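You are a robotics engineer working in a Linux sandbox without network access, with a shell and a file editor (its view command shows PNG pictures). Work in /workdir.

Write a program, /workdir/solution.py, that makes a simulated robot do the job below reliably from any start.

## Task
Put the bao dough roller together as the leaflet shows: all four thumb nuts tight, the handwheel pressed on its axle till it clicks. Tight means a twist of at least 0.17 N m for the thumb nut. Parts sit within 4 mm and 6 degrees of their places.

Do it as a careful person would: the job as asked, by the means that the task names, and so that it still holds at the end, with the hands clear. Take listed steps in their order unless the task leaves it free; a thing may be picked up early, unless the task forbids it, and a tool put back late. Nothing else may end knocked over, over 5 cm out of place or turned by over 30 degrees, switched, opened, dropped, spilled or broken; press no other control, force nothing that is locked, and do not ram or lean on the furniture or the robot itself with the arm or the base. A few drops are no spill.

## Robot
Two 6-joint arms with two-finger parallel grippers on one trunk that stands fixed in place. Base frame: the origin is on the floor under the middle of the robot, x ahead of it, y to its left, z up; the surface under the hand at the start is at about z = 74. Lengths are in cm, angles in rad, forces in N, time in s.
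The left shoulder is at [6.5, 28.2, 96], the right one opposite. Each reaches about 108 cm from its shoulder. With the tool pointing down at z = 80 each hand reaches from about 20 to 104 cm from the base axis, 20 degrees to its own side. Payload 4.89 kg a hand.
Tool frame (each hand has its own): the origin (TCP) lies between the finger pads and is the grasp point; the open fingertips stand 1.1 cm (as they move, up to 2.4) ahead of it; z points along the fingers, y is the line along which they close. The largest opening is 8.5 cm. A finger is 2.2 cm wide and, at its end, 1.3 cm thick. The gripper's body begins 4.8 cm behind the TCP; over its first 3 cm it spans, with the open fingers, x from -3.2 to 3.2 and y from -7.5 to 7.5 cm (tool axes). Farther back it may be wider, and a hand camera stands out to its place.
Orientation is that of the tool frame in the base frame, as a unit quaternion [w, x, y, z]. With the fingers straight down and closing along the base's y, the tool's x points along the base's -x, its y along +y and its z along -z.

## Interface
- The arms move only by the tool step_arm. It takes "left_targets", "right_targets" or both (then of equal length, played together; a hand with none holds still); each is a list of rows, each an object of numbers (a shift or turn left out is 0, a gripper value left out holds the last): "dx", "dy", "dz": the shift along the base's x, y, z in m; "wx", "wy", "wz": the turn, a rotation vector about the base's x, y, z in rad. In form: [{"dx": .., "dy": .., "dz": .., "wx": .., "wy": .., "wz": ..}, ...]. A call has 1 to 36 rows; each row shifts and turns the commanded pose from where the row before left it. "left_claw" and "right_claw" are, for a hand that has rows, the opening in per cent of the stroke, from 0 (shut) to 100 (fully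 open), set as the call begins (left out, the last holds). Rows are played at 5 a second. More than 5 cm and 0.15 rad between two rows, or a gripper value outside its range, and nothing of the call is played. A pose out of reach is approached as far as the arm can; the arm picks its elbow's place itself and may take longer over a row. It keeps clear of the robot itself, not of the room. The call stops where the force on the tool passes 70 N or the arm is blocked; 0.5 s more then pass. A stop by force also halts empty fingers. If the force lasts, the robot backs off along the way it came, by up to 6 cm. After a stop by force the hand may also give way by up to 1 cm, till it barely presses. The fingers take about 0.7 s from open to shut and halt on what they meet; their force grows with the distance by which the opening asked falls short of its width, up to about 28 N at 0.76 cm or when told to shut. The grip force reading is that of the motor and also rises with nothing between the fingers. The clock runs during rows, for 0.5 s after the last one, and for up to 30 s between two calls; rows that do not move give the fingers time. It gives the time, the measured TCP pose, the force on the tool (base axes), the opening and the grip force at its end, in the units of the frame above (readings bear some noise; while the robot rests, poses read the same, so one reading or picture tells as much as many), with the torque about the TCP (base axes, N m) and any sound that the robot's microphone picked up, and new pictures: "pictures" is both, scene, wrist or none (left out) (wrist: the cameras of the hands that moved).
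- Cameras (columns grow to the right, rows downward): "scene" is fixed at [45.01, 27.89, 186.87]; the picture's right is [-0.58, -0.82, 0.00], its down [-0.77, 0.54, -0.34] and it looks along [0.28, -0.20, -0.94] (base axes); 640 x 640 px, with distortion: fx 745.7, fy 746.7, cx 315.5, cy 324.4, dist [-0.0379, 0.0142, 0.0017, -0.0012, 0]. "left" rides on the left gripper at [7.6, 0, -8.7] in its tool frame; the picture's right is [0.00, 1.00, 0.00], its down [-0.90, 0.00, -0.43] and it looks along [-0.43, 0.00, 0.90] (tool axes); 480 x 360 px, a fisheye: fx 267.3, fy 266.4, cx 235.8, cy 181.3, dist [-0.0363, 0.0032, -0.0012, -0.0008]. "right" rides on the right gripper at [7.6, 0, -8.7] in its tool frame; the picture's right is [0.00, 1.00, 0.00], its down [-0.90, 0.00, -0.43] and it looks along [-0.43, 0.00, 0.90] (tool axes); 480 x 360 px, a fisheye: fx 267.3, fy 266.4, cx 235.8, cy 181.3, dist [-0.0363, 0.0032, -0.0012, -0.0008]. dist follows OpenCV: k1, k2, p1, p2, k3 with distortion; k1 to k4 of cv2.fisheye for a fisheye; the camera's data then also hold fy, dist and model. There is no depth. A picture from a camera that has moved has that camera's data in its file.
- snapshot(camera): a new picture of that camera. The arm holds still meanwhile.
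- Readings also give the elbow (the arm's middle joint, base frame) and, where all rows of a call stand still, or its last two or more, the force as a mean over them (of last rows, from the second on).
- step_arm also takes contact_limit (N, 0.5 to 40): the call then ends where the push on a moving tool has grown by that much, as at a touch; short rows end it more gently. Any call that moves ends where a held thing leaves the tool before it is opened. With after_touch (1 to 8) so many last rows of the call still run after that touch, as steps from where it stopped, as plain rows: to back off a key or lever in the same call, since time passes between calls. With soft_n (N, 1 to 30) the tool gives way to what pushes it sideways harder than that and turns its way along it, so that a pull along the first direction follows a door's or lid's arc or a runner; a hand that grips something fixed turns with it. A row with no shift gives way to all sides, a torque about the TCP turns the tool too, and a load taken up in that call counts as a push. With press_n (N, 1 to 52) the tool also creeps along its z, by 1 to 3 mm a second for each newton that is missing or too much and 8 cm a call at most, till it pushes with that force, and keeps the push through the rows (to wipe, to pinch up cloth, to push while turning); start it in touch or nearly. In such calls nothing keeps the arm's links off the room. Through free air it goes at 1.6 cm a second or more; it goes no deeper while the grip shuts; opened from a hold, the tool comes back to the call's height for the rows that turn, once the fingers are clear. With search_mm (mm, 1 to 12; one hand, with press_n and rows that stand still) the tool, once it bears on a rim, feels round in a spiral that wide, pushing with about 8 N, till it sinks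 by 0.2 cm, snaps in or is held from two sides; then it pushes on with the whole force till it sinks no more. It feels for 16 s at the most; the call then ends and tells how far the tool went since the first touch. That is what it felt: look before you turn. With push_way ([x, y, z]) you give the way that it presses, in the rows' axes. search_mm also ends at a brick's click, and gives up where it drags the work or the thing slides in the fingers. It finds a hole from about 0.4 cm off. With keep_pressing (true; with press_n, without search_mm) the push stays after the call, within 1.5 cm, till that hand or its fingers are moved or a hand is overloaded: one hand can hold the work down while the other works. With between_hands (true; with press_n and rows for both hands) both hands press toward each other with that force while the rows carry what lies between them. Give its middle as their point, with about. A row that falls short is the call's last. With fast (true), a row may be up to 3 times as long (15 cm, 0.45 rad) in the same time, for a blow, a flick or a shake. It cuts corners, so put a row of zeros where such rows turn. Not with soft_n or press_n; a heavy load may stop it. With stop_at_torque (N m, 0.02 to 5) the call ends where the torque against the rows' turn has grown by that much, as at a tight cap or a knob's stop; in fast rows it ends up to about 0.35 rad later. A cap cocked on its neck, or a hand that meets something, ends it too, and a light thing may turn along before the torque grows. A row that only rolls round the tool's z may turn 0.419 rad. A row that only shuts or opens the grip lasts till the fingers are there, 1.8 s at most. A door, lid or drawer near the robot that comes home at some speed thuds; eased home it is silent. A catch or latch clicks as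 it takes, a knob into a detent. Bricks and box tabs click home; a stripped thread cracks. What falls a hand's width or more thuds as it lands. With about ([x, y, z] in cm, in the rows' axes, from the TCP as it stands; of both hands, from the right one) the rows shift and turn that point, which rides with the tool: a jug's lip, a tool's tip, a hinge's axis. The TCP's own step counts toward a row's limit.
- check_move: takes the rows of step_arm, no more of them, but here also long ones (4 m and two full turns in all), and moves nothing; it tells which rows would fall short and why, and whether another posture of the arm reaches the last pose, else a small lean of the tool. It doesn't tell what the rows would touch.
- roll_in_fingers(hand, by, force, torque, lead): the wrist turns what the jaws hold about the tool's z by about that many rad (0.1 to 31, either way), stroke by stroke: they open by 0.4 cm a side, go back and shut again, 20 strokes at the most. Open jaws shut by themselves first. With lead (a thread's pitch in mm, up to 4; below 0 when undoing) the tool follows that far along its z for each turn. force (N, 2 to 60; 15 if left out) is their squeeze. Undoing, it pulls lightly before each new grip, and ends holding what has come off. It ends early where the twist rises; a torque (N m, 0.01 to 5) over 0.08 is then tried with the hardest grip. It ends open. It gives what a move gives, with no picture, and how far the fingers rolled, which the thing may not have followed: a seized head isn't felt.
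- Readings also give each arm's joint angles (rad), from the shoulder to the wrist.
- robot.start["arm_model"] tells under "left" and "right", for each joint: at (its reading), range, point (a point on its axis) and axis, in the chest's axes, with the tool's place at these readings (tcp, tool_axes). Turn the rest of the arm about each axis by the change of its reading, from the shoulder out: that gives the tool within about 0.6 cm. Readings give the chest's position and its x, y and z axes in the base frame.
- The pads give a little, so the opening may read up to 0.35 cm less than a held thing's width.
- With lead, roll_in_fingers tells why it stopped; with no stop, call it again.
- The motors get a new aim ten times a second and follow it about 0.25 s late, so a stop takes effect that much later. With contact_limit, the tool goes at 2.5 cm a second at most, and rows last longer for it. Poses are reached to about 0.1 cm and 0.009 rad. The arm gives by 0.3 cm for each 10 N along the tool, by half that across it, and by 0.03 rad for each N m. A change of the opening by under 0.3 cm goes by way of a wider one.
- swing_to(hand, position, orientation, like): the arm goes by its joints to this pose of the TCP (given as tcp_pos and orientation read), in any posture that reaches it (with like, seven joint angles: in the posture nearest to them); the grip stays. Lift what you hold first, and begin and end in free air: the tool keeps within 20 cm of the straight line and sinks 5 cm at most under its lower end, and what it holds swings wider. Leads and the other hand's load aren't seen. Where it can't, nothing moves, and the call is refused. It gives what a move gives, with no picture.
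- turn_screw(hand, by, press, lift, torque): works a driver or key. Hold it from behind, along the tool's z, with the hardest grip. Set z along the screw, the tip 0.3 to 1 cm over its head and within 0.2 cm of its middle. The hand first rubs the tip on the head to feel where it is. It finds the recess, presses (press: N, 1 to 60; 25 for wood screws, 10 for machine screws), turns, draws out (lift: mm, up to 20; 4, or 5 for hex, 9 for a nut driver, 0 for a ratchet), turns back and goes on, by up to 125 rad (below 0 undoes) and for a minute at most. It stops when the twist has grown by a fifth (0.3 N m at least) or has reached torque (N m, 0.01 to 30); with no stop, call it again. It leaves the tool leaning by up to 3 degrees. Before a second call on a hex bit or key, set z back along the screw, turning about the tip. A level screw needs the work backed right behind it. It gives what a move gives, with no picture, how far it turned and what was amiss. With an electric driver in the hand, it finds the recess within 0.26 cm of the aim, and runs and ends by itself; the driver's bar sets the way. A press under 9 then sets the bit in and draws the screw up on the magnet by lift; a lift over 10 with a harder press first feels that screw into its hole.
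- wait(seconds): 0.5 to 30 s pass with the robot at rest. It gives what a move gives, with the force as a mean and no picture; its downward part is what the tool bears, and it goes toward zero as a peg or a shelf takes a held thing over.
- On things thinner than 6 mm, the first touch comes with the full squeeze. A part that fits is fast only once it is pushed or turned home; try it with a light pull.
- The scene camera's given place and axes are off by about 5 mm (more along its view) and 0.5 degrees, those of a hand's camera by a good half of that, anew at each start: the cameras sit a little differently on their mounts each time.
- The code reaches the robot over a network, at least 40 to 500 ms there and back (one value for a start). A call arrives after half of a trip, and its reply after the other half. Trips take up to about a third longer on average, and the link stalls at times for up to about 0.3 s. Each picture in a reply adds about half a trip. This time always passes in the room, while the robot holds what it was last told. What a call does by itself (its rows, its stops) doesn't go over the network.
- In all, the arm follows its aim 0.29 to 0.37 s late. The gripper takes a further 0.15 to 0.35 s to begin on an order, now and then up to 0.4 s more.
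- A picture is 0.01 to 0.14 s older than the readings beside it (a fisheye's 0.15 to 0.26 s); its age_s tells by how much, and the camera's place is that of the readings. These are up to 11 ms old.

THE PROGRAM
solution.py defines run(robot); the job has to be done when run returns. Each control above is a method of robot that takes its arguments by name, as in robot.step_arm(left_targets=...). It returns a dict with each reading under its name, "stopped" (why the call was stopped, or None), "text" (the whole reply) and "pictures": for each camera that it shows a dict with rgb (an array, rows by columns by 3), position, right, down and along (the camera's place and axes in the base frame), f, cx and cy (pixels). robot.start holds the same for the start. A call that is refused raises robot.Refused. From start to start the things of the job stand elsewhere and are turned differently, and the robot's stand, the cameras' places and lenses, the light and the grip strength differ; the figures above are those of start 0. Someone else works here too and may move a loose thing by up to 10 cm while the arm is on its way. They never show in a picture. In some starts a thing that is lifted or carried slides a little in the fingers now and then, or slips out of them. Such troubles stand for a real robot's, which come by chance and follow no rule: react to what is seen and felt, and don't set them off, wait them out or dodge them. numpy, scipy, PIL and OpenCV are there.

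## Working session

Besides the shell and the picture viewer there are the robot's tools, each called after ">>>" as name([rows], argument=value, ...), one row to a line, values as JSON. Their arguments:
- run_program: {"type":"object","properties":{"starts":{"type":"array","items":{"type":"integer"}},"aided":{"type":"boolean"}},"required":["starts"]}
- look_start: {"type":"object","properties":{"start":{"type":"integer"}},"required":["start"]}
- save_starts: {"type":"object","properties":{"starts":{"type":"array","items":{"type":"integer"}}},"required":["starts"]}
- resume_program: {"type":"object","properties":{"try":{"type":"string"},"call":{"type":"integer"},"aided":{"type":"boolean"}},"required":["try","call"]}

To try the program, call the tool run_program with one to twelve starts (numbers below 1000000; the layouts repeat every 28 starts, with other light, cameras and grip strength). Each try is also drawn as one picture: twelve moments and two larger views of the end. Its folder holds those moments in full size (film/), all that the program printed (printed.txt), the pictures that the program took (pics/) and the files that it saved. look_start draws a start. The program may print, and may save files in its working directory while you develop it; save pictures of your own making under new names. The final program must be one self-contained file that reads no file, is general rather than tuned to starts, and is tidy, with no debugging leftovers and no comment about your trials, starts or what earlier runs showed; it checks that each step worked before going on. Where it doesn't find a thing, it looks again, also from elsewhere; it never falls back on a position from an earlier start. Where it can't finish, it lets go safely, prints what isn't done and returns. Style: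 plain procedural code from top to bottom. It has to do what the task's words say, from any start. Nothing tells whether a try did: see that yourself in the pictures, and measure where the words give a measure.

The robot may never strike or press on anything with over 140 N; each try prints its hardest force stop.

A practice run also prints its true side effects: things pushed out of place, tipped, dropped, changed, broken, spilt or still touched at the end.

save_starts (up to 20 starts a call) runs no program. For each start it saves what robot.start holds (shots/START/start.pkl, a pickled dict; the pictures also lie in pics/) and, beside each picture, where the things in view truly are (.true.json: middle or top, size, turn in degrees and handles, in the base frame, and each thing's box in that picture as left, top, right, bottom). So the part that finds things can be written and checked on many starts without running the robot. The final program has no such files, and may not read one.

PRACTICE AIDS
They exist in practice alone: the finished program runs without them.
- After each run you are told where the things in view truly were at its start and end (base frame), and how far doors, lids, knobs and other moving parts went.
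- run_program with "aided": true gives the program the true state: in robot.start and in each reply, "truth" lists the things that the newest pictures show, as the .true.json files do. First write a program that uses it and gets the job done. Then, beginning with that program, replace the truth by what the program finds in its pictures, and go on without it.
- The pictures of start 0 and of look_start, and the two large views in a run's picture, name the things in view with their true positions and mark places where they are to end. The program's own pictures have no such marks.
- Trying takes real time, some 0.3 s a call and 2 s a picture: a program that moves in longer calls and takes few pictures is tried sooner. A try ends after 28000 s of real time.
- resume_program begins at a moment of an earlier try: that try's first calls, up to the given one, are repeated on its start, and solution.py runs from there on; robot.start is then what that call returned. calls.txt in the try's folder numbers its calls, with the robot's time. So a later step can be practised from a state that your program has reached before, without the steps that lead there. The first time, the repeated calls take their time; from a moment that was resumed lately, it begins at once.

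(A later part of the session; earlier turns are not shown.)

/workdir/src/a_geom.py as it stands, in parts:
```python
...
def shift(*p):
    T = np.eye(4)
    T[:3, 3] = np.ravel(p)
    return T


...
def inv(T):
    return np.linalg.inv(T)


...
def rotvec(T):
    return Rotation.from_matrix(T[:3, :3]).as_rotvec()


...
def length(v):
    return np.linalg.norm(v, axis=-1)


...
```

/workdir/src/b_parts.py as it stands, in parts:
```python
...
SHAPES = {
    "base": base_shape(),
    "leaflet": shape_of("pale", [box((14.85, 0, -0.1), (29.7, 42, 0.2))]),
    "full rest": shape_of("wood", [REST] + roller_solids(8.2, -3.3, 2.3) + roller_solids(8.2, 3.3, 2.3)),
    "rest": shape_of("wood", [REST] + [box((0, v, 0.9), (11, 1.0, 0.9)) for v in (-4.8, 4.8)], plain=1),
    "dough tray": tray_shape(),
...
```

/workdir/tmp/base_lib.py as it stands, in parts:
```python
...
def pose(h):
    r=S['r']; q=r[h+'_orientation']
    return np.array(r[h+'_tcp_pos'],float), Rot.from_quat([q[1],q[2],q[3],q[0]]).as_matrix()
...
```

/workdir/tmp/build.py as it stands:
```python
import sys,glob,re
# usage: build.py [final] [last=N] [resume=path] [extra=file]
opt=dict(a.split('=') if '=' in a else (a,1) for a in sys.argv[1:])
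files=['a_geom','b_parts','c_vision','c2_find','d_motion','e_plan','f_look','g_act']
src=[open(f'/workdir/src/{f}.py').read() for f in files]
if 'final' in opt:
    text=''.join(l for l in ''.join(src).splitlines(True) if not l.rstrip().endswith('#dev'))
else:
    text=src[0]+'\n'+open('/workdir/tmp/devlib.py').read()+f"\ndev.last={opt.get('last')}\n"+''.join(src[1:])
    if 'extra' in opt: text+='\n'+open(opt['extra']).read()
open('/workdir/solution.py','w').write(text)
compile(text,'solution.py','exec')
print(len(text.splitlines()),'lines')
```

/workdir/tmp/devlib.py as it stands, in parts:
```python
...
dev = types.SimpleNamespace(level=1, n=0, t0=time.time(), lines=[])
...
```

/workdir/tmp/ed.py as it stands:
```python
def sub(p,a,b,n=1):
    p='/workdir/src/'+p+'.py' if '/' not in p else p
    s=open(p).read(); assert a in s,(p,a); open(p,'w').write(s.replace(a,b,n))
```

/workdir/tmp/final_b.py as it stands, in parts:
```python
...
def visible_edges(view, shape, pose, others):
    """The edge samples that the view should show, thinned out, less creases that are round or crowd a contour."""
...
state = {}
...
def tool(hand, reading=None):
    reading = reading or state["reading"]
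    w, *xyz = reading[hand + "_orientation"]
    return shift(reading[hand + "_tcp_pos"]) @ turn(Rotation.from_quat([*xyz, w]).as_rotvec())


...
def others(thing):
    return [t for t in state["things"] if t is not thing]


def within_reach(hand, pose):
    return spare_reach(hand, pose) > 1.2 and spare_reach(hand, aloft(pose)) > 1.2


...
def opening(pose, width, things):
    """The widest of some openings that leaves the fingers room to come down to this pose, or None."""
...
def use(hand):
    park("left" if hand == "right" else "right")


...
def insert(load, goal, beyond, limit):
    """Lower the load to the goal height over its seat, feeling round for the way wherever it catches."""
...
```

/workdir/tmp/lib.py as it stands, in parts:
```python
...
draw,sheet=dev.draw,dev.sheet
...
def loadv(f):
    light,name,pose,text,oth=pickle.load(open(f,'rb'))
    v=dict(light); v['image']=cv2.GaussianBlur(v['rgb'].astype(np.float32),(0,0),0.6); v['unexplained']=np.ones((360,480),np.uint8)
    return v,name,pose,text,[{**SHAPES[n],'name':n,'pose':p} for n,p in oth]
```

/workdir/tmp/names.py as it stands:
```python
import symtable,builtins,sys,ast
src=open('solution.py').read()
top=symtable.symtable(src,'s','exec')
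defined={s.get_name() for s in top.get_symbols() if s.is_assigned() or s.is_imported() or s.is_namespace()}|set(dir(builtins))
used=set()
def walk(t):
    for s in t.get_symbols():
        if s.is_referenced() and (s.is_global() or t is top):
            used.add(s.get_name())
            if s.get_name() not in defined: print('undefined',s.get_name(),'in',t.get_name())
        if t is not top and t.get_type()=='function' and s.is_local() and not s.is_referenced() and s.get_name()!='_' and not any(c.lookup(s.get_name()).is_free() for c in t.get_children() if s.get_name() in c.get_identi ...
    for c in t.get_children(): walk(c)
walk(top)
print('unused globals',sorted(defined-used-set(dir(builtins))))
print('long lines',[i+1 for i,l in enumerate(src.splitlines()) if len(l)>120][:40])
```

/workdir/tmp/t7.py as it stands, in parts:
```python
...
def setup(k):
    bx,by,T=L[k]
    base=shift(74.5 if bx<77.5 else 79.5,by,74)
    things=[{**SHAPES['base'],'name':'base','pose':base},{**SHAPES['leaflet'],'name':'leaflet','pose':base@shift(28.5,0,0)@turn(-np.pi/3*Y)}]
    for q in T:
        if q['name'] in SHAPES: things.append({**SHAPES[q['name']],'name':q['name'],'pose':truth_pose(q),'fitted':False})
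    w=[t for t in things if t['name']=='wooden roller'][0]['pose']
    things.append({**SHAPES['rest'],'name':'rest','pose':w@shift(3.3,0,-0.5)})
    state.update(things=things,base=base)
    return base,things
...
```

View /workdir/tmp/a.png

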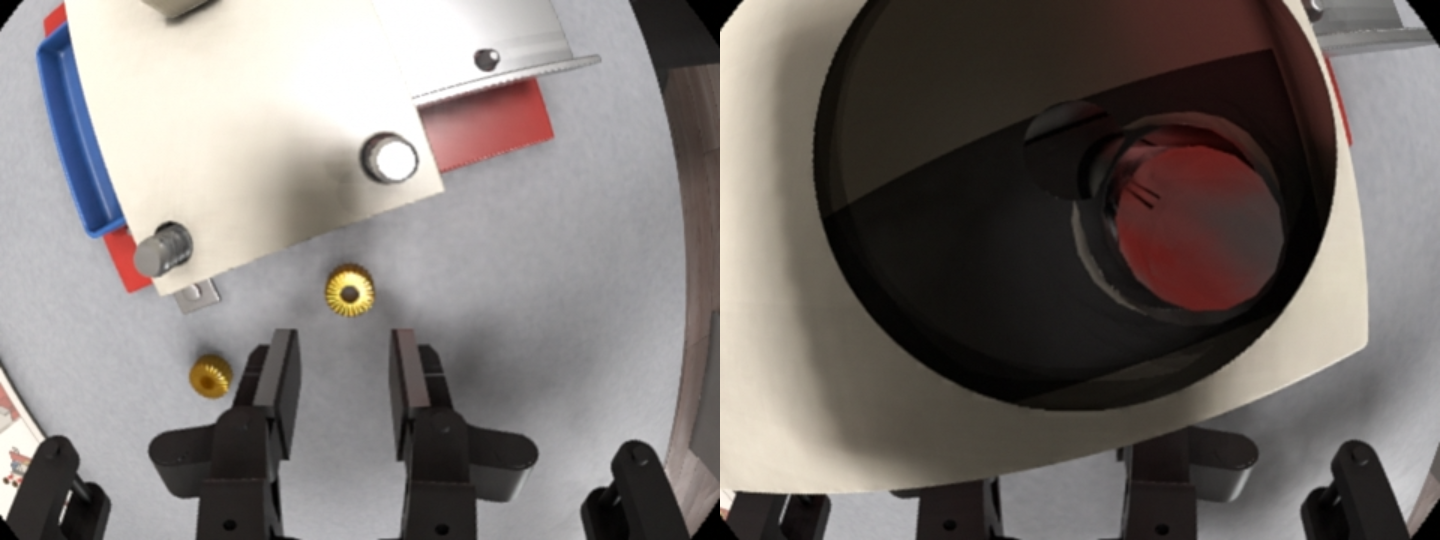

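```bash
cd /workdir; sed -n '/STEP handwheel/,$p' runs/035_start134/log.txt | cut -c1-220 | head -30; grep -c "plan direct None" runs/03[1-5]*/log.txt | grep -v ":0"
```

```text
[ 1710.9 c415] STEP handwheel [93.675  1.417 74.   ]
[ 1710.9 c415]   plan halfway left tilt 22 width 5.6 gap 7.4 drop 0 seat [77.505 22.042 74.   ] up [0. 0. 1.] cost 1.54
[ 1722.1 c418]     sight handwheel [93.642  1.447 74.   ] off 0.045 support 0.58 err [-0.06  0.05  0.  ] tilt 0
[ 1725.7 c419]     sight handwheel [93.659  1.45  74.   ] off 0.017 support 0.49 err [-0.04  0.05  0.  ] tilt 0
[ 1730.0 c422]     gap 5.52 28.4 [0.3, -0.9, -0.8]
[ 1732.1 c423]     carry 20 heights [3. 3. 3. 3. 3. 3. 5.]
[ 1737.4 c424]     in hand [0.02  0.034 0.306] [ 0.001  0.035 -0.   ] support 0.42 gap 5.52 err [-0.03 -0.08  0.29] tilt 0 prior err [-0.02 -0.05 -0.02] tilt 0
[ 1741.6 c426]     STOP [-0.332  0.045 -0.802] [0.6, 0.6, 0.4] [0.0, -0.03, 0.02] 5.52 stopped in row 6 (left hand): the force on the tool changed by as much as was asked; the commanded pose now lies on the row's line, a
[ 1745.8 c429]     sight handwheel [77.509 22.012 74.   ] off 0.03 support 0.65 err [ 0.01  0.01 -0.  ] tilt 0
[ 1745.8 c429]   plan direct None
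[ 1745.8 c429] TROUBLE there is no way to take the handwheel
[ 1779.3 c439] STEP handwheel [77.585 22.024 74.   ]
[ 1779.3 c439]   plan direct right tilt 30 width 5.6 gap 6.3 drop 0.0 seat [74.502 -7.258 81.4  ] up [-1. -0.  0.] cost 2.24
[ 1785.9 c441]     sight handwheel [77.534 21.998 74.   ] off 0.057 support 0.91 err [ 0.03 -0.   -0.  ] tilt 0
[ 1789.6 c442]     sight handwheel [77.535 21.993 74.   ] off 0.005 support 0.84 err [ 0.04 -0.01 -0.  ] tilt 0
[ 1793.8 c445]     gap 5.6 28.9 [0.3, 0.7, 3.1]
[ 1798.2 c446]     carry 34 heights [ 6. 11. 13. 13. 12.  9.  5.  5.  4.  5.  5.  5.]
[ 1807.0 c448]     in hand [ 0.001 -0.005 -0.081] [-0.    -0.004  0.   ] support 0.84 gap 5.6 err [0.06 0.03 0.02] tilt 90 prior err [0.06 0.04 0.11] tilt 90
[ 1816.4 c454]     down [0.011 0.037 0.12 ] [-0.9, 0.7, 0.7]
[ 1818.4 c455]     TEXT -0.18227356160389174 ['stopped', 'text', 't', 'left_tcp_pos', 'left_orientation', 'left_force', 'left_mean force', 'left_moment', 'left_finger_gap', 'left_gripper_force', 'left_joint angles', 'lef
[ 1820.3 c456]     STOP [-0.727 -0.023  1.243] [-0.1, 0.5, 0.7] [0.02, 0.01, 0.02] 5.6 stopped in row 7 (right hand): the force on the tool changed by as much as was asked; the commanded pose now lies on the row's line, 
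[ 1820.3 c456]     TEXT -0.023280151190961273 left_tcp_pos: [54.25, 43.73, 102.1] | left_force: [-0.2, 0.5, 0.6] | left_moment: [-0.02, 0.02, 0.03] | left_finger_gap: 8.5 | left_gripper_force: 0.2 | right_tcp_pos: [74.53
runs/031_start70/log.txt:1
runs/035_start134/log.txt:1
```

```bash
cd /workdir/tmp; python3 - <<'E'
from ed import sub
sub('e_plan','''                and all(any(takes(shift(miss * X) @ spots[k], finishes, rest)) for miss in (0, 0.4)))''',
'''                and all(any(takes(shift(miss) @ spots[k], finishes, rest)) for miss in SET_DOWN_MISSES))''')
sub('e_plan','''DESCENT = (0, 1.5, 3, 4.5, 6)
''','''DESCENT = (0, 1.5, 3, 4.5, 6)
SET_DOWN_MISSES = [(0.4, 0.25, 0), (0.4, -0.25, 0), (-0.25, 0, 0), (0, 0, 0)]
''')
sub('e_plan','''def takes(pose, plans, things):
    """Those of the plans that can take up a part at this pose, the best first, with the fingers' opening."""
    plans = [plan for plan in plans if within_reach(plan["hand"], pose @ plan["grip"]["pose"])]
''','''def failures(pose):
    """How often the hand has failed to take something at about this pose."""
    return sum(length((pose - tried)[:3, 3]) < 2 and length(rotvec(inv(tried) @ pose)) < 0.5
               for tried in state["failed"])


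def takes(pose, plans, things):
    """Those of the plans that can take up a part at this pose, the best first, with the fingers' opening."""
    plans = [{**plan, "cost": plan["cost"] + 2 * failures(pose @ plan["grip"]["pose"])}
             for plan in plans if within_reach(plan["hand"], pose @ plan["grip"]["pose"])]
''')
sub('g_act','''    thing["disturbed"] = True
    use(hand)
''','''    thing["disturbed"] = True
    state["failed"].append(thing["pose"] @ grip)
    use(hand)
''')
sub('g_act','''    off = (inv(tool(hand)) @ thing["pose"] @ grip)[:3, 3]
''','''    state["failed"].pop()
    off = (inv(tool(hand)) @ thing["pose"] @ grip)[:3, 3]
''')
sub('g_act','''    """Correct the thing's pose from new views; the last of them must show it about where it should be."""
''','''    """Correct the thing's pose from new views; the last with a clear line to it must show it about there."""
    views = [view for view in views if len(visible_edges(view, thing, thing["pose"], others(thing))) > 15]
''')
sub('g_act','''    dev.overlay(views[-1], thing, pose, f"s{support:.2f} o{off:.2f}")  #dev''','''    if views: dev.overlay(views[-1], thing, pose, f"s{support:.2f} o{off:.2f}")  #dev''')
sub('g_act','things=[], load=None, clicked=False)','things=[], failed=[], load=None, clicked=False)')
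E
cd ..; sed -i 's/state.update(things=things,base=base)/state.update(things=things,base=base,failed=[])/' tmp/t7.py; python3 tmp/build.py final; python3 tmp/names.py | grep -v "unused local"; python3 tmp/build.py; cat tmp/lib.py | head -20; (timeout 570 python3 tmp/t7.py 0 1 2 3 4 5 6 7 8 9 10 11 12 13 &  timeout 570 python3 tmp/t7.py 14 15 16 17 18 19 20 21 22 23 24 25 26 27; wait)
```

```text
1590 lines
unused globals ['ALONG_X', 'ALONG_Y', 'ALONG_Z', 'run']
long lines []
1696 lines
import re
for f in ('src/a_geom.py','tmp/devlib.py','src/b_parts.py','src/c_vision.py','src/c2_find.py','src/d_motion.py','src/e_plan.py','src/f_look.py','src/g_act.py'): exec(compile(open('/workdir/'+f).read(),f,'exec'))
dev.log=lambda *a,level=1: print(*a) if level<=dev.level else None
draw,sheet=dev.draw,dev.sheet
import glob,json
MOUNT=nudge(np.array([7.63,0,-8.68,-0.3487,-0.3487,1.5415]))
def loadpic(path):
    c=json.load(open(path+'.json')); c['rgb']=cv2.imread(path+'.png')[:,:,::-1].copy(); return c
def truth_pose(q):
    n=q['name']; yaw=np.radians(q['yaw']); c=np.array(q['centre'])
    if 'block' in n or n in('dough tray','feed shelf','finger guard'): yaw+=np.pi/2
    P=shift(c[0],c[1],74.5 if 'roller' in n else 74)@turn(yaw*Z)
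    if n=='steel roller': P=P@shift(0,1.2,0)
    return P
def loadv(f):
    light,name,pose,text,oth=pickle.load(open(f,'rb'))
    v=dict(light); v['image']=cv2.GaussianBlur(v['rgb'].astype(np.float32),(0,0),0.6); v['unexplained']=np.ones((360,480),np.uint8)
    return v,name,pose,text,[{**SHAPES[n],'name':n,'pose':p} for n,p in oth]
14 14s white(l22>l 1s) black(l8>l 1s) thumb(l22>l 1s) thumb(r8>r 3s)
0 16s dough(l30>l 1s) thumb(l8>l 2s) thumb(r8>r 2s) thumb(r15>r 3s) handwheel(r8>r 1s)
1 14s brass(l8>l 1s) black(l8>l 1s) thumb(r8>l 2s) handwheel(r30>r 1s)
15 17s dough(l15>l 1s) brass(l0>l 1s) thumb(r22>l 7s)
2 15s thumb(l15>l 3s) thumb(r15>r 3s) handwheel(r15>r 1s)
16 20s dough(l30>l 2s) thumb(l30>l 8s) thumb(l15>l 1s) handwheel(r0>r 1s)
3 13s dough(r22>r 2s) brass(l0>r 1s) black(l0>r 1s) thumb(r15>r 1s) handwheel(r15>r 1s)
4 21s white(l8>l 1s) thumb(l8>l 7s) thumb(l22>l 6s)
17 34s EARLY thumb nut [78.  14.7] None 2s EARLY thumb nut [78.  14.7] None 2s EARLY thumb nut [78.  14.7] None 2s EARLY thumb nut [78.  14.7] None 2s white(l15>l 1s) NONE thumb nut [78.  14.7] 0.96 base [74.5    5.559] F24 thumb(l15>l 7s) thumb(r8>r 4s)
5 13s dough(l30>l 2s) thumb(r15>r 1s) thumb(r30>r 3s)
6 11s dough(l15>r 2s) brass(l15>l 1s) thumb(r8>r 1s)
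18 29s dough(l22>l 3s) thumb(l8>l 6s) thumb(r8>r 13s)
7 11s black(r22>l 1s) thumb(r8>l 3s)
19 18s brass(l22>l 1s) thumb(r8>l 5s) thumb(r8>r 4s) handwheel(r30>r 1s)
8 18s brass(l15>l 1s) thumb(l15>l 3s) handwheel(r0>r 2s)
9 13s thumb(l30>l 1s) thumb(r22>r 2s) thumb(r8>r 2s)
20 21s dough(r38>r 2s) thumb(l8>l 2s) thumb(r8>r 8s) handwheel(r8>r 1s)
10 17s brass(r15>r 1s) thumb(r8>r 9s)
11 20s white(l30>l 1s) black(l8>l 1s) thumb(r15>r 6s) thumb(r30>r 3s) handwheel(r0>r 2s)
21 38s thumb(l8>l 2s) thumb(l15>l 11s) thumb(r15>r 10s) thumb(r8>r 8s)
12 12s dough(l15>l 2s) brass(l8>l 1s) black(l8>l 1s) thumb(l8>l 2s)
13 13s EARLY white block [61.6 -3.5] [69.5   14.537] 1s thumb(r30>r 3s)
22 19s thumb(l22>l 1s) thumb(r15>r 5s) handwheel(l22>r 5s)
23 14s dough(l38>l 1s) brass(r8>r 1s) white(l0>r 1s) black(l0>r 1s) thumb(r8>r 6s) thumb(r8>r 1s)
24 11s dough(l30>l 1s) thumb(l15>l 1s) thumb(r8>l 3s) thumb(r22>r 1s) handwheel(r15>r 1s)
25 16s dough(r38>l 1s) brass(r15>r 1s) thumb(l30>r 5s)
26 22s dough(l38>l 1s) brass(l0>r 1s) white(l0>r 1s) black(l22>r 0s) thumb(r22>r 6s) thumb(r30>r 3s) thumb(r22>r 1s) handwheel(r8>r 1s)
27 14s white(l15>l 1s) white(l15>l 0s) thumb(l8>l 1s) thumb(l22>l 2s) thumb(r8>l 6s) handwheel(r22>r 1s)
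```

```bash
cd /workdir; python3 - <<'E'
import glob,re,numpy as np,collections
S=collections.defaultdict(list); seat=collections.defaultdict(list); H=collections.defaultdict(list); downs=collections.defaultdict(list)
for f in sorted(glob.glob('runs/03[145]*/log.txt')):
    L=open(f).read().splitlines(); name=None; nd=0
    for i,l in enumerate(L):
        m=re.search(r'STEP (\w+ ?\w*) \[',l)
        if m:
            if name and nd: downs[name].append((nd,f[5:-8]))
            name=m.group(1); nd=0
        if '    down ' in l: nd+=1
        m=re.search(r'sight (.*?) \[.*support ([\d.]+) err \[(.*?)\]',l)
        if m and np.linalg.norm([float(x) for x in m.group(3).split()])<1: S[m.group(1)].append((float(m.group(2)),f[5:-8],l[:16]))
        m=re.search(r'seated.*top ([-\d.]+) side ([\d.]+)',l)
        if m: seat[name].append((float(m.group(1)),float(m.group(2))))
        m=re.search(r'in hand.*support ([\d.]+) gap [\d.]+ err \[(.*?)\]',l)
        if m: H[name].append((float(m.group(1)),np.linalg.norm([float(x) for x in m.group(2).split()][:2]),abs(float(m.group(2).split()[2]))))
for k,v in S.items(): print('sight',k,len(v),sorted(v)[:3])
for k,v in seat.items(): v=np.array(v); print('seat',k,len(v),np.sort(v[:,0])[-3:],np.sort(v[:,1])[-3:])
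for k,v in H.items(): v=np.array(v); print('hand',k,len(v),np.sort(v[:,0])[:3],np.sort(v[:,1])[-3:].round(2),np.sort(v[:,2])[-3:])
for k,v in downs.items(): print('downs',k,len(v),sorted(v)[-4:])
E
```

```text
sight dough tray 130 [(0.46, '035_start114', '[  129.5 c35]   '), (0.47, '034_start89', '[  106.9 c20]   '), (0.48, '034_start110', '[  111.0 c20]   ')]
sight feed shelf 102 [(0.49, '035_start121', '[  138.2 c38]   '), (0.5, '035_start124', '[  193.6 c50]   '), (0.52, '034_start99', '[  385.9 c85]   ')]
sight brass block 230 [(0.64, '031_start83', '[  220.7 c76]   '), (0.66, '035_start132', '[  358.2 c97]   '), (0.67, '031_start59', '[  255.2 c87]   ')]
sight wooden roller 92 [(0.42, '035_start120', '[  435.2 c141]  '), (0.43, '031_start59', '[  344.2 c123]  '), (0.44, '035_start121', '[  267.6 c95]   ')]
sight white block 207 [(0.44, '034_start102', '[ 1207.0 c292]  '), (0.52, '034_start102', '[ 1113.3 c273]  '), (0.56, '034_start102', '[ 1019.2 c254]  ')]
sight steel roller 89 [(0.42, '034_start84', '[ 1184.4 c319]  '), (0.5, '034_start89', '[  965.8 c289]  '), (0.51, '034_start84', '[ 1071.8 c291]  ')]
sight black block 203 [(0.59, '034_start99', '[ 1392.6 c374]  '), (0.61, '031_start81', '[  710.5 c235]  '), (0.61, '035_start120', '[  674.9 c251]  ')]
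sight finger guard 97 [(0.49, '034_start84', '[ 1457.5 c405]  '), (0.53, '034_start107', '[ 1646.9 c441]  '), (0.55, '034_start107', '[ 1956.9 c492]  ')]
sight thumb nut 958 [(0.0, '035_start124', '[  929.5 c303]  '), (0.0, '035_start124', '[ 1027.2 c323]  '), (0.0, '035_start124', '[ 1124.5 c343]  ')]
sight handwheel 104 [(0.34, '031_start77', '[ 1700.6 c398]  '), (0.34, '034_start107', '[ 3365.4 c730]  '), (0.35, '035_start121', '[ 1547.0 c388]  ')]
seat dough tray 28 [0.19 0.2  0.24] [0.19 0.2  0.26]
seat feed shelf 28 [0.21 0.21 0.22] [0.2  0.2  0.23]
seat brass block 56 [0.15 0.16 0.19] [0.12 0.12 0.13]
seat wooden roller 28 [0.27 0.28 0.3 ] [0.31 0.34 0.35]
seat white block 55 [0.18 0.19 0.19] [0.13 0.13 0.15]
seat steel roller 27 [0.24 0.25 0.26] [0.29 0.3  0.33]
seat black block 54 [0.19 0.2  0.22] [0.14 0.14 0.16]
seat finger guard 27 [0.17 0.18 0.18] [0.12 0.14 0.17]
hand dough tray 41 [0.49 0.5  0.51] [0.13 0.16 0.16] [0.11 0.14 0.14]
hand feed shelf 31 [0.42 0.47 0.51] [0.14 0.15 0.18] [0.14 0.2  0.24]
hand brass block 72 [0.58 0.61 0.62] [0.12 0.13 0.15] [0.14 0.14 0.22]
hand wooden roller 30 [0.54 0.62 0.62] [0.14 0.15 0.16] [0.24 0.29 0.82]
hand white block 66 [0.63 0.65 0.69] [0.12 0.13 0.15] [0.09 0.1  0.1 ]
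hand steel roller 28 [0.6  0.6  0.61] [0.1  0.11 0.13] [0.23 0.23 0.25]
hand black block 63 [0.69 0.7  0.71] [0.12 0.13 0.15] [0.08 0.08 0.1 ]
hand finger guard 35 [0.53 0.69 0.69] [0.08 0.09 0.09] [0.12 0.12 0.16]
hand thumb nut 168 [0.48 0.52 0.54] [0.15 0.15 0.16] [0.15 0.18 0.19]
hand handwheel 59 [0.19 0.37 0.37] [0.14 0.19 0.8 ] [0.38 0.4  2.42]
hand None 1 [0.78] [0.17] [0.04]
downs dough tray 28 [(1, '035_start128'), (1, '035_start129'), (1, '035_start132'), (1, '035_start134')]
downs feed shelf 28 [(1, '035_start128'), (1, '035_start129'), (1, '035_start132'), (1, '035_start134')]
downs brass block 56 [(1, '035_start132'), (1, '035_start132'), (1, '035_start134'), (1, '035_start134')]
downs wooden roller 28 [(1, '035_start129'), (1, '035_start132'), (1, '035_start134'), (2, '034_start84')]
downs white block 54 [(1, '035_start132'), (1, '035_start132'), (1, '035_start134'), (1, '035_start134')]
downs steel roller 27 [(1, '035_start128'), (1, '035_start129'), (1, '035_start132'), (1, '035_start134')]
downs black block 54 [(1, '035_start132'), (1, '035_start132'), (1, '035_start134'), (1, '035_start134')]
downs finger guard 27 [(1, '035_start134'), (2, '031_start60'), (3, '031_start59'), (5, '035_start124')]
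downs thumb nut 104 [(1, '035_start134'), (1, '035_start134'), (1, '035_start134'), (2, '035_start121')]
```

```bash
cd /workdir; grep -h "sight" runs/03[1-5]*/log.txt | grep -E "support 0\.[0-3]" | grep -v "75.0\|75.1" | sed -E 's/ +/ /g' | cut -c1-150 | sort -t' ' -k5,6 | head -50; grep -H "in hand" runs/03[145]*/log.txt | grep "support 0.19" | cut -c1-250; sed -n '/STEP finger guard/,/seated/p' runs/035_start124/log.txt | cut -c1-200; sed -n '/STEP finger guard/,/seated/p' runs/031_start59/log.txt | cut -c1-200
```

```text
[ 1038.6 c298] sight black block [59.907 3.276 74. ] off 0.005 support 0.09 err [-2.39 -5.62 0. ] tilt 0
[ 475.2 c181] sight black block [63.611 29.084 74. ] off 0.001 support 0.12 err [-4.69 1.78 0. ] tilt 0
[ 528.7 c185] sight black block [73.033 27.101 74. ] off 0.001 support 0.02 err [0.93 5.2 0. ] tilt 0
[ 241.3 c88] sight brass block [89.49 13.073 74. ] off 0.0 support 0.02 err [-6.41 -3.33 -0. ] tilt 0
[ 561.0 c136] sight brass block [73.641 35.973 74. ] off 0.002 support 0.06 err [ 8.04 -4.83 0. ] tilt 0
[ 116.6 c21] sight dough tray [92.338 -3.113 74. ] off 0.001 support 0.08 err [-2.26 -9.91 0. ] tilt 0
[ 131.2 c33] sight dough tray [61.304 33.091 74. ] off 0.0 support 0.04 err [-1.3 -5.51 0. ] tilt 0
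[ 137.3 c33] sight dough tray [93.876 10.149 74. ] off 0.0 support 0.06 err [ 0.38 -5.55 -0. ] tilt 0
[ 99.1 c19] sight dough tray [96.66 7.008 74. ] off 0.702 support 0.32 err [-0.14 -5.39 0. ] tilt 0
[ 134.5 c38] sight feed shelf [92.312 25.87 74. ] off 0.004 support 0.03 err [ 1.11 7.57 -0. ] tilt 0
[ 144.6 c38] sight feed shelf [85.683 33.289 74. ] off 0.003 support 0.06 err [-3.62 4.89 0. ] tilt 0
[ 144.9 c38] sight feed shelf [76.983 44.679 74. ] off 0.002 support 0.01 err [-5.42 -3.32 0. ] tilt 0
[ 1547.0 c388] sight handwheel [ 82.41 -40.644 74. ] off 0.072 support 0.35 err [ 0.01 -0.14 0. ] tilt 0
[ 1630.8 c406] sight handwheel [ 85.607 -13.763 74. ] off 0.119 support 0.37 err [ 0.01 0.14 -0. ] tilt 0
[ 1700.6 c398] sight handwheel [ 86.882 -30.906 74. ] off 0.019 support 0.34 err [-0.02 -0.01 0. ] tilt 0
[ 2646.4 c612] sight handwheel [ 77.502 -16.108 74. ] off 0.013 support 0.38 err [ 0. -0.01 -0. ] tilt 0
[ 2801.4 c630] sight handwheel [ 81.418 -36.195 74. ] off 0.002 support 0.38 err [0.02 0.01 0. ] tilt 0
[ 3219.8 c716] sight handwheel [ 87.583 -17.347 77.043] off 0.006 support 0.36 err [-0.05 0.04 0.13] tilt 148
[ 3365.4 c730] sight handwheel [ 91.84 -50.727 74. ] off 0.009 support 0.34 err [ 0.04 -0.03 -0. ] tilt 0
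[ 2289.6 c560] sight handwheel [90.561 -9.014 74. ] off 0.004 support 0.39 err [-0.04 -0.01 -0. ] tilt 0
[ 2328.8 c563] sight thumb nut [ 79.507 -12.063 74. ] off 0.003 support 0.08 err [3.41 7.94 0. ] tilt 0
[ 567.0 c228] sight thumb nut [82.037 22.419 74. ] off 0.002 support 0.15 err [ 3.44 -4.98 0. ] tilt 0
runs/034_start89/log.txt:[ 3130.6 c702]     in hand [-0.     0.002  0.13 ] [-0.     0.001 -0.   ] support 0.19 gap 5.37 err [-0.04 -0.8   2.42] tilt 123 prior err [-0.04 -0.8   2.29] tilt 123
[  840.3 c269] STEP finger guard [ 80.617 -26.459  74.   ]
[  840.3 c269]   plan direct right tilt 0 width 1.4 gap 3.2 drop 0.0 seat [74.491  1.986 83.8  ] up [0. 0. 1.] cost 0.27
[  851.3 c272]     sight finger guard [ 80.604 -26.547  74.   ] off 0.089 support 0.81 err [ 0.   -0.05  0.  ] tilt 0
[  855.6 c273]     sight finger guard [ 80.593 -26.534  74.   ] off 0.017 support 0.74 err [-0.01 -0.03  0.  ] tilt 0
[  860.6 c276]     gap 1.41 42.0 [0.3, -0.6, -0.6]
[  863.6 c277]     carry 22 heights [ 3.  3.  3.  5. 13. 13. 13. 14.]
[  869.9 c278]     in hand [ 0.005 -0.009  0.064] [ 0.002  0.003 -0.   ] support 0.77 gap 1.41 err [0.01 0.08 0.06] tilt 0 prior err [0.   0.08 0.  ] tilt 0
[  881.5 c284]     STOP [ 0.03   0.004 -0.685] [0.3, -0.7, 0.1] [-0.03, 0.01, 0.01] 1.41 stopped in row 16 (right hand): the force on the tool changed by as much as was asked; the commanded pose now l
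[  881.5 c284]     down [0.017 0.037 0.434] [0.3, -0.7, 0.1]
[  883.0 c285]     in hand [-0.006 -0.008  0.007] [-0.001 -0.    -0.001] support 0.74 gap 1.41 err [-0.05  0.04  0.06] tilt 0 prior err [-0.04  0.05  0.05] tilt 0
[  887.6 c287]     STOP [ 0.025  0.004 -0.722] [-1.3, 0.1, 1.6] [-0.3, 0.05, -0.08] 1.41 stopped in row 8 (right hand): the force on the tool changed by as much as was asked; the commanded pose now li
[  887.6 c287]     down [-0.017  0.026  0.472] [-1.3, 0.1, 1.6]
[  889.1 c288]     in hand [-0.002 -0.002  0.001] [-0.  0. -0.] support 0.75 gap 1.41 err [0.02 0.01 0.07] tilt 0 prior err [0.02 0.02 0.07] tilt 0
[  893.9 c290]     down [ 0.044 -0.     0.253] [-2.3, 0.2, 6.9]
[  898.3 c292]     STOP [ 0.01   0.026 -0.743] [0.3, 0.3, 1.1] [0.2, -0.09, 0.0] 1.41 stopped in row 7 (right hand): the force on the tool changed by as much as was asked; the commanded pose now lies 
[  898.3 c292]     down [ 0.022 -0.02   0.493] [0.3, 0.3, 1.1]
[  899.9 c293]     in hand [ 0.005 -0.009  0.023] [ 0.002  0.01  -0.   ] support 0.74 gap 1.41 err [0.02 0.02 0.12] tilt 0 prior err [0.02 0.02 0.09] tilt 0
[  904.6 c295]     down [0.022 0.    0.076] [-2.6, -0.8, 7.8]
[  913.1 c299]     sight finger guard [74.573  2.012 83.888] off 0.123 support 0.81 err [-0.03  0.01  0.09] tilt 0
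[  913.1 c299]     seated [-0.082 -0.026  0.088] [0.025 0.113 0.055] top 0.1 side 0.09
[  618.4 c247] STEP finger guard [ 90.785 -30.467  74.   ]
[  618.4 c247]   plan direct right tilt 0 width 1.4 gap 3.2 drop 0.0 seat [79.501 -7.975 83.8  ] up [0. 0. 1.] cost 0.17
[  623.4 c249]     sight finger guard [ 90.733 -30.503  74.   ] off 0.063 support 0.81 err [ 0.03 -0.    0.  ] tilt 0
[  627.2 c250]     sight finger guard [ 90.724 -30.5    74.   ] off 0.01 support 0.65 err [ 0.02 -0.    0.  ] tilt 0
[  631.1 c253]     gap 1.39 36.9 [-0.1, 0.6, 0.9]
[  634.0 c254]     carry 14 heights [ 2.  3. 13. 13. 14.]
[  638.5 c255]     in hand [ 0.006 -0.03   0.062] [ 0.001  0.014 -0.   ] support 0.77 gap 1.39 err [-0.01  0.03  0.1 ] tilt 0 prior err [-0.02  0.04  0.04] tilt 0
[  647.4 c261]     STOP [-0.092  0.04  -0.68 ] [0.3, 0.2, -0.2] [-0.13, 0.05, 0.02] 1.39 stopped in row 16 (right hand): the force on the tool changed by as much as was asked; the commanded pose now l
[  647.4 c261]     down [ 0.048 -0.08   0.431] [0.3, 0.2, -0.2]
[  648.6 c262]     in hand [-0.009 -0.008  0.005] [-0.003  0.003  0.001] support 0.69 gap 1.39 err [0.05 0.02 0.04] tilt 1 prior err [0.06 0.02 0.03] tilt 1
[  652.5 c264]     down [-0.037  0.007  0.267] [-1.6, 0.2, 8.1]
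[  656.1 c266]     down [-0.054 -0.014  0.046] [0.8, -3.2, 6.9]
[  662.6 c270]     sight finger guard [79.529 -7.891 83.946] off 0.17 support 0.79 err [0.03 0.01 0.15] tilt 0
[  662.6 c270]     seated [-0.028 -0.083  0.146] [ 0.025 -0.109  0.138] top 0.16 side 0.1
```

```bash
cd /workdir; python3 - <<'E'
import sys; sys.path.insert(0,'tmp')
from lib import *
ims=[]
for pat in ('031_start77/v0398*','034_start107/v0730*','035_start121/v0388*'):
    for f in glob.glob('runs/'+pat):
        v,name,pose,text,O=loadv(f)
        ims.append(draw(v,[(SHAPES[name],pose)],s=3,size=450))
        ims.append(cv2.resize(v['rgb'],(600,450)))
sheet(ims,'tmp/a.png',2)
E
```

```text
(no output)
```

View /workdir/tmp/a.png

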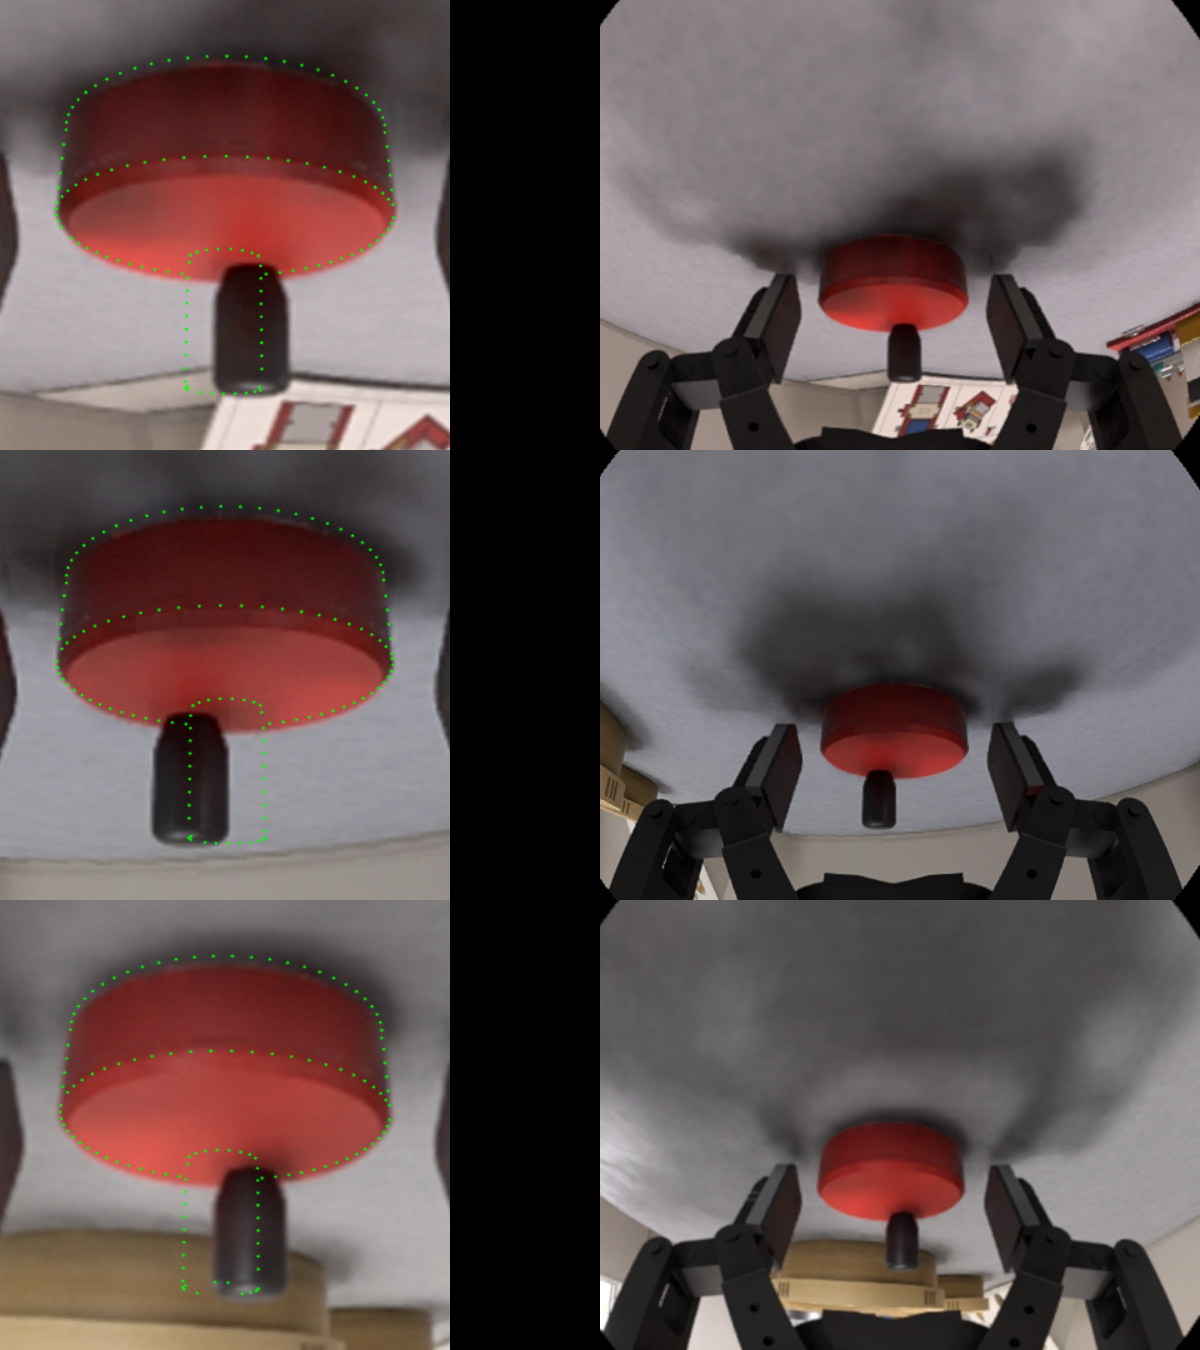

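```bash
cd /workdir; wc -l src/*; grep -n "ON_TABLE" src/*.py
```

```text
  153 src/a_geom.py
  151 src/b_parts.py
  224 src/c2_find.py
  177 src/c_vision.py
   93 src/d_motion.py
  279 src/e_plan.py
  174 src/f_look.py
  373 src/g_act.py
 1624 total
src/c2_find.py:27:ON_TABLE = (0.35, 0.35, 0, 0, 0, 0.06)
src/c2_find.py:195:            pose, support = fit(shape, pose, area["views"], ON_TABLE, taken)
src/c2_find.py:201:    return thing_at(name, likeliest(name, crank_turns(name, best), area["views"], ON_TABLE, taken)[0][0])
src/c2_find.py:219:    level, level_support = likeliest(name, [level @ lie for lie in upright_lies(name)], views, ON_TABLE, taken)[0]
src/f_look.py:121:    pose, support = fit(thing, thing["pose"], views, ON_TABLE, others(thing))
src/g_act.py:17:def sight(thing, views, leeway=ON_TABLE):
```

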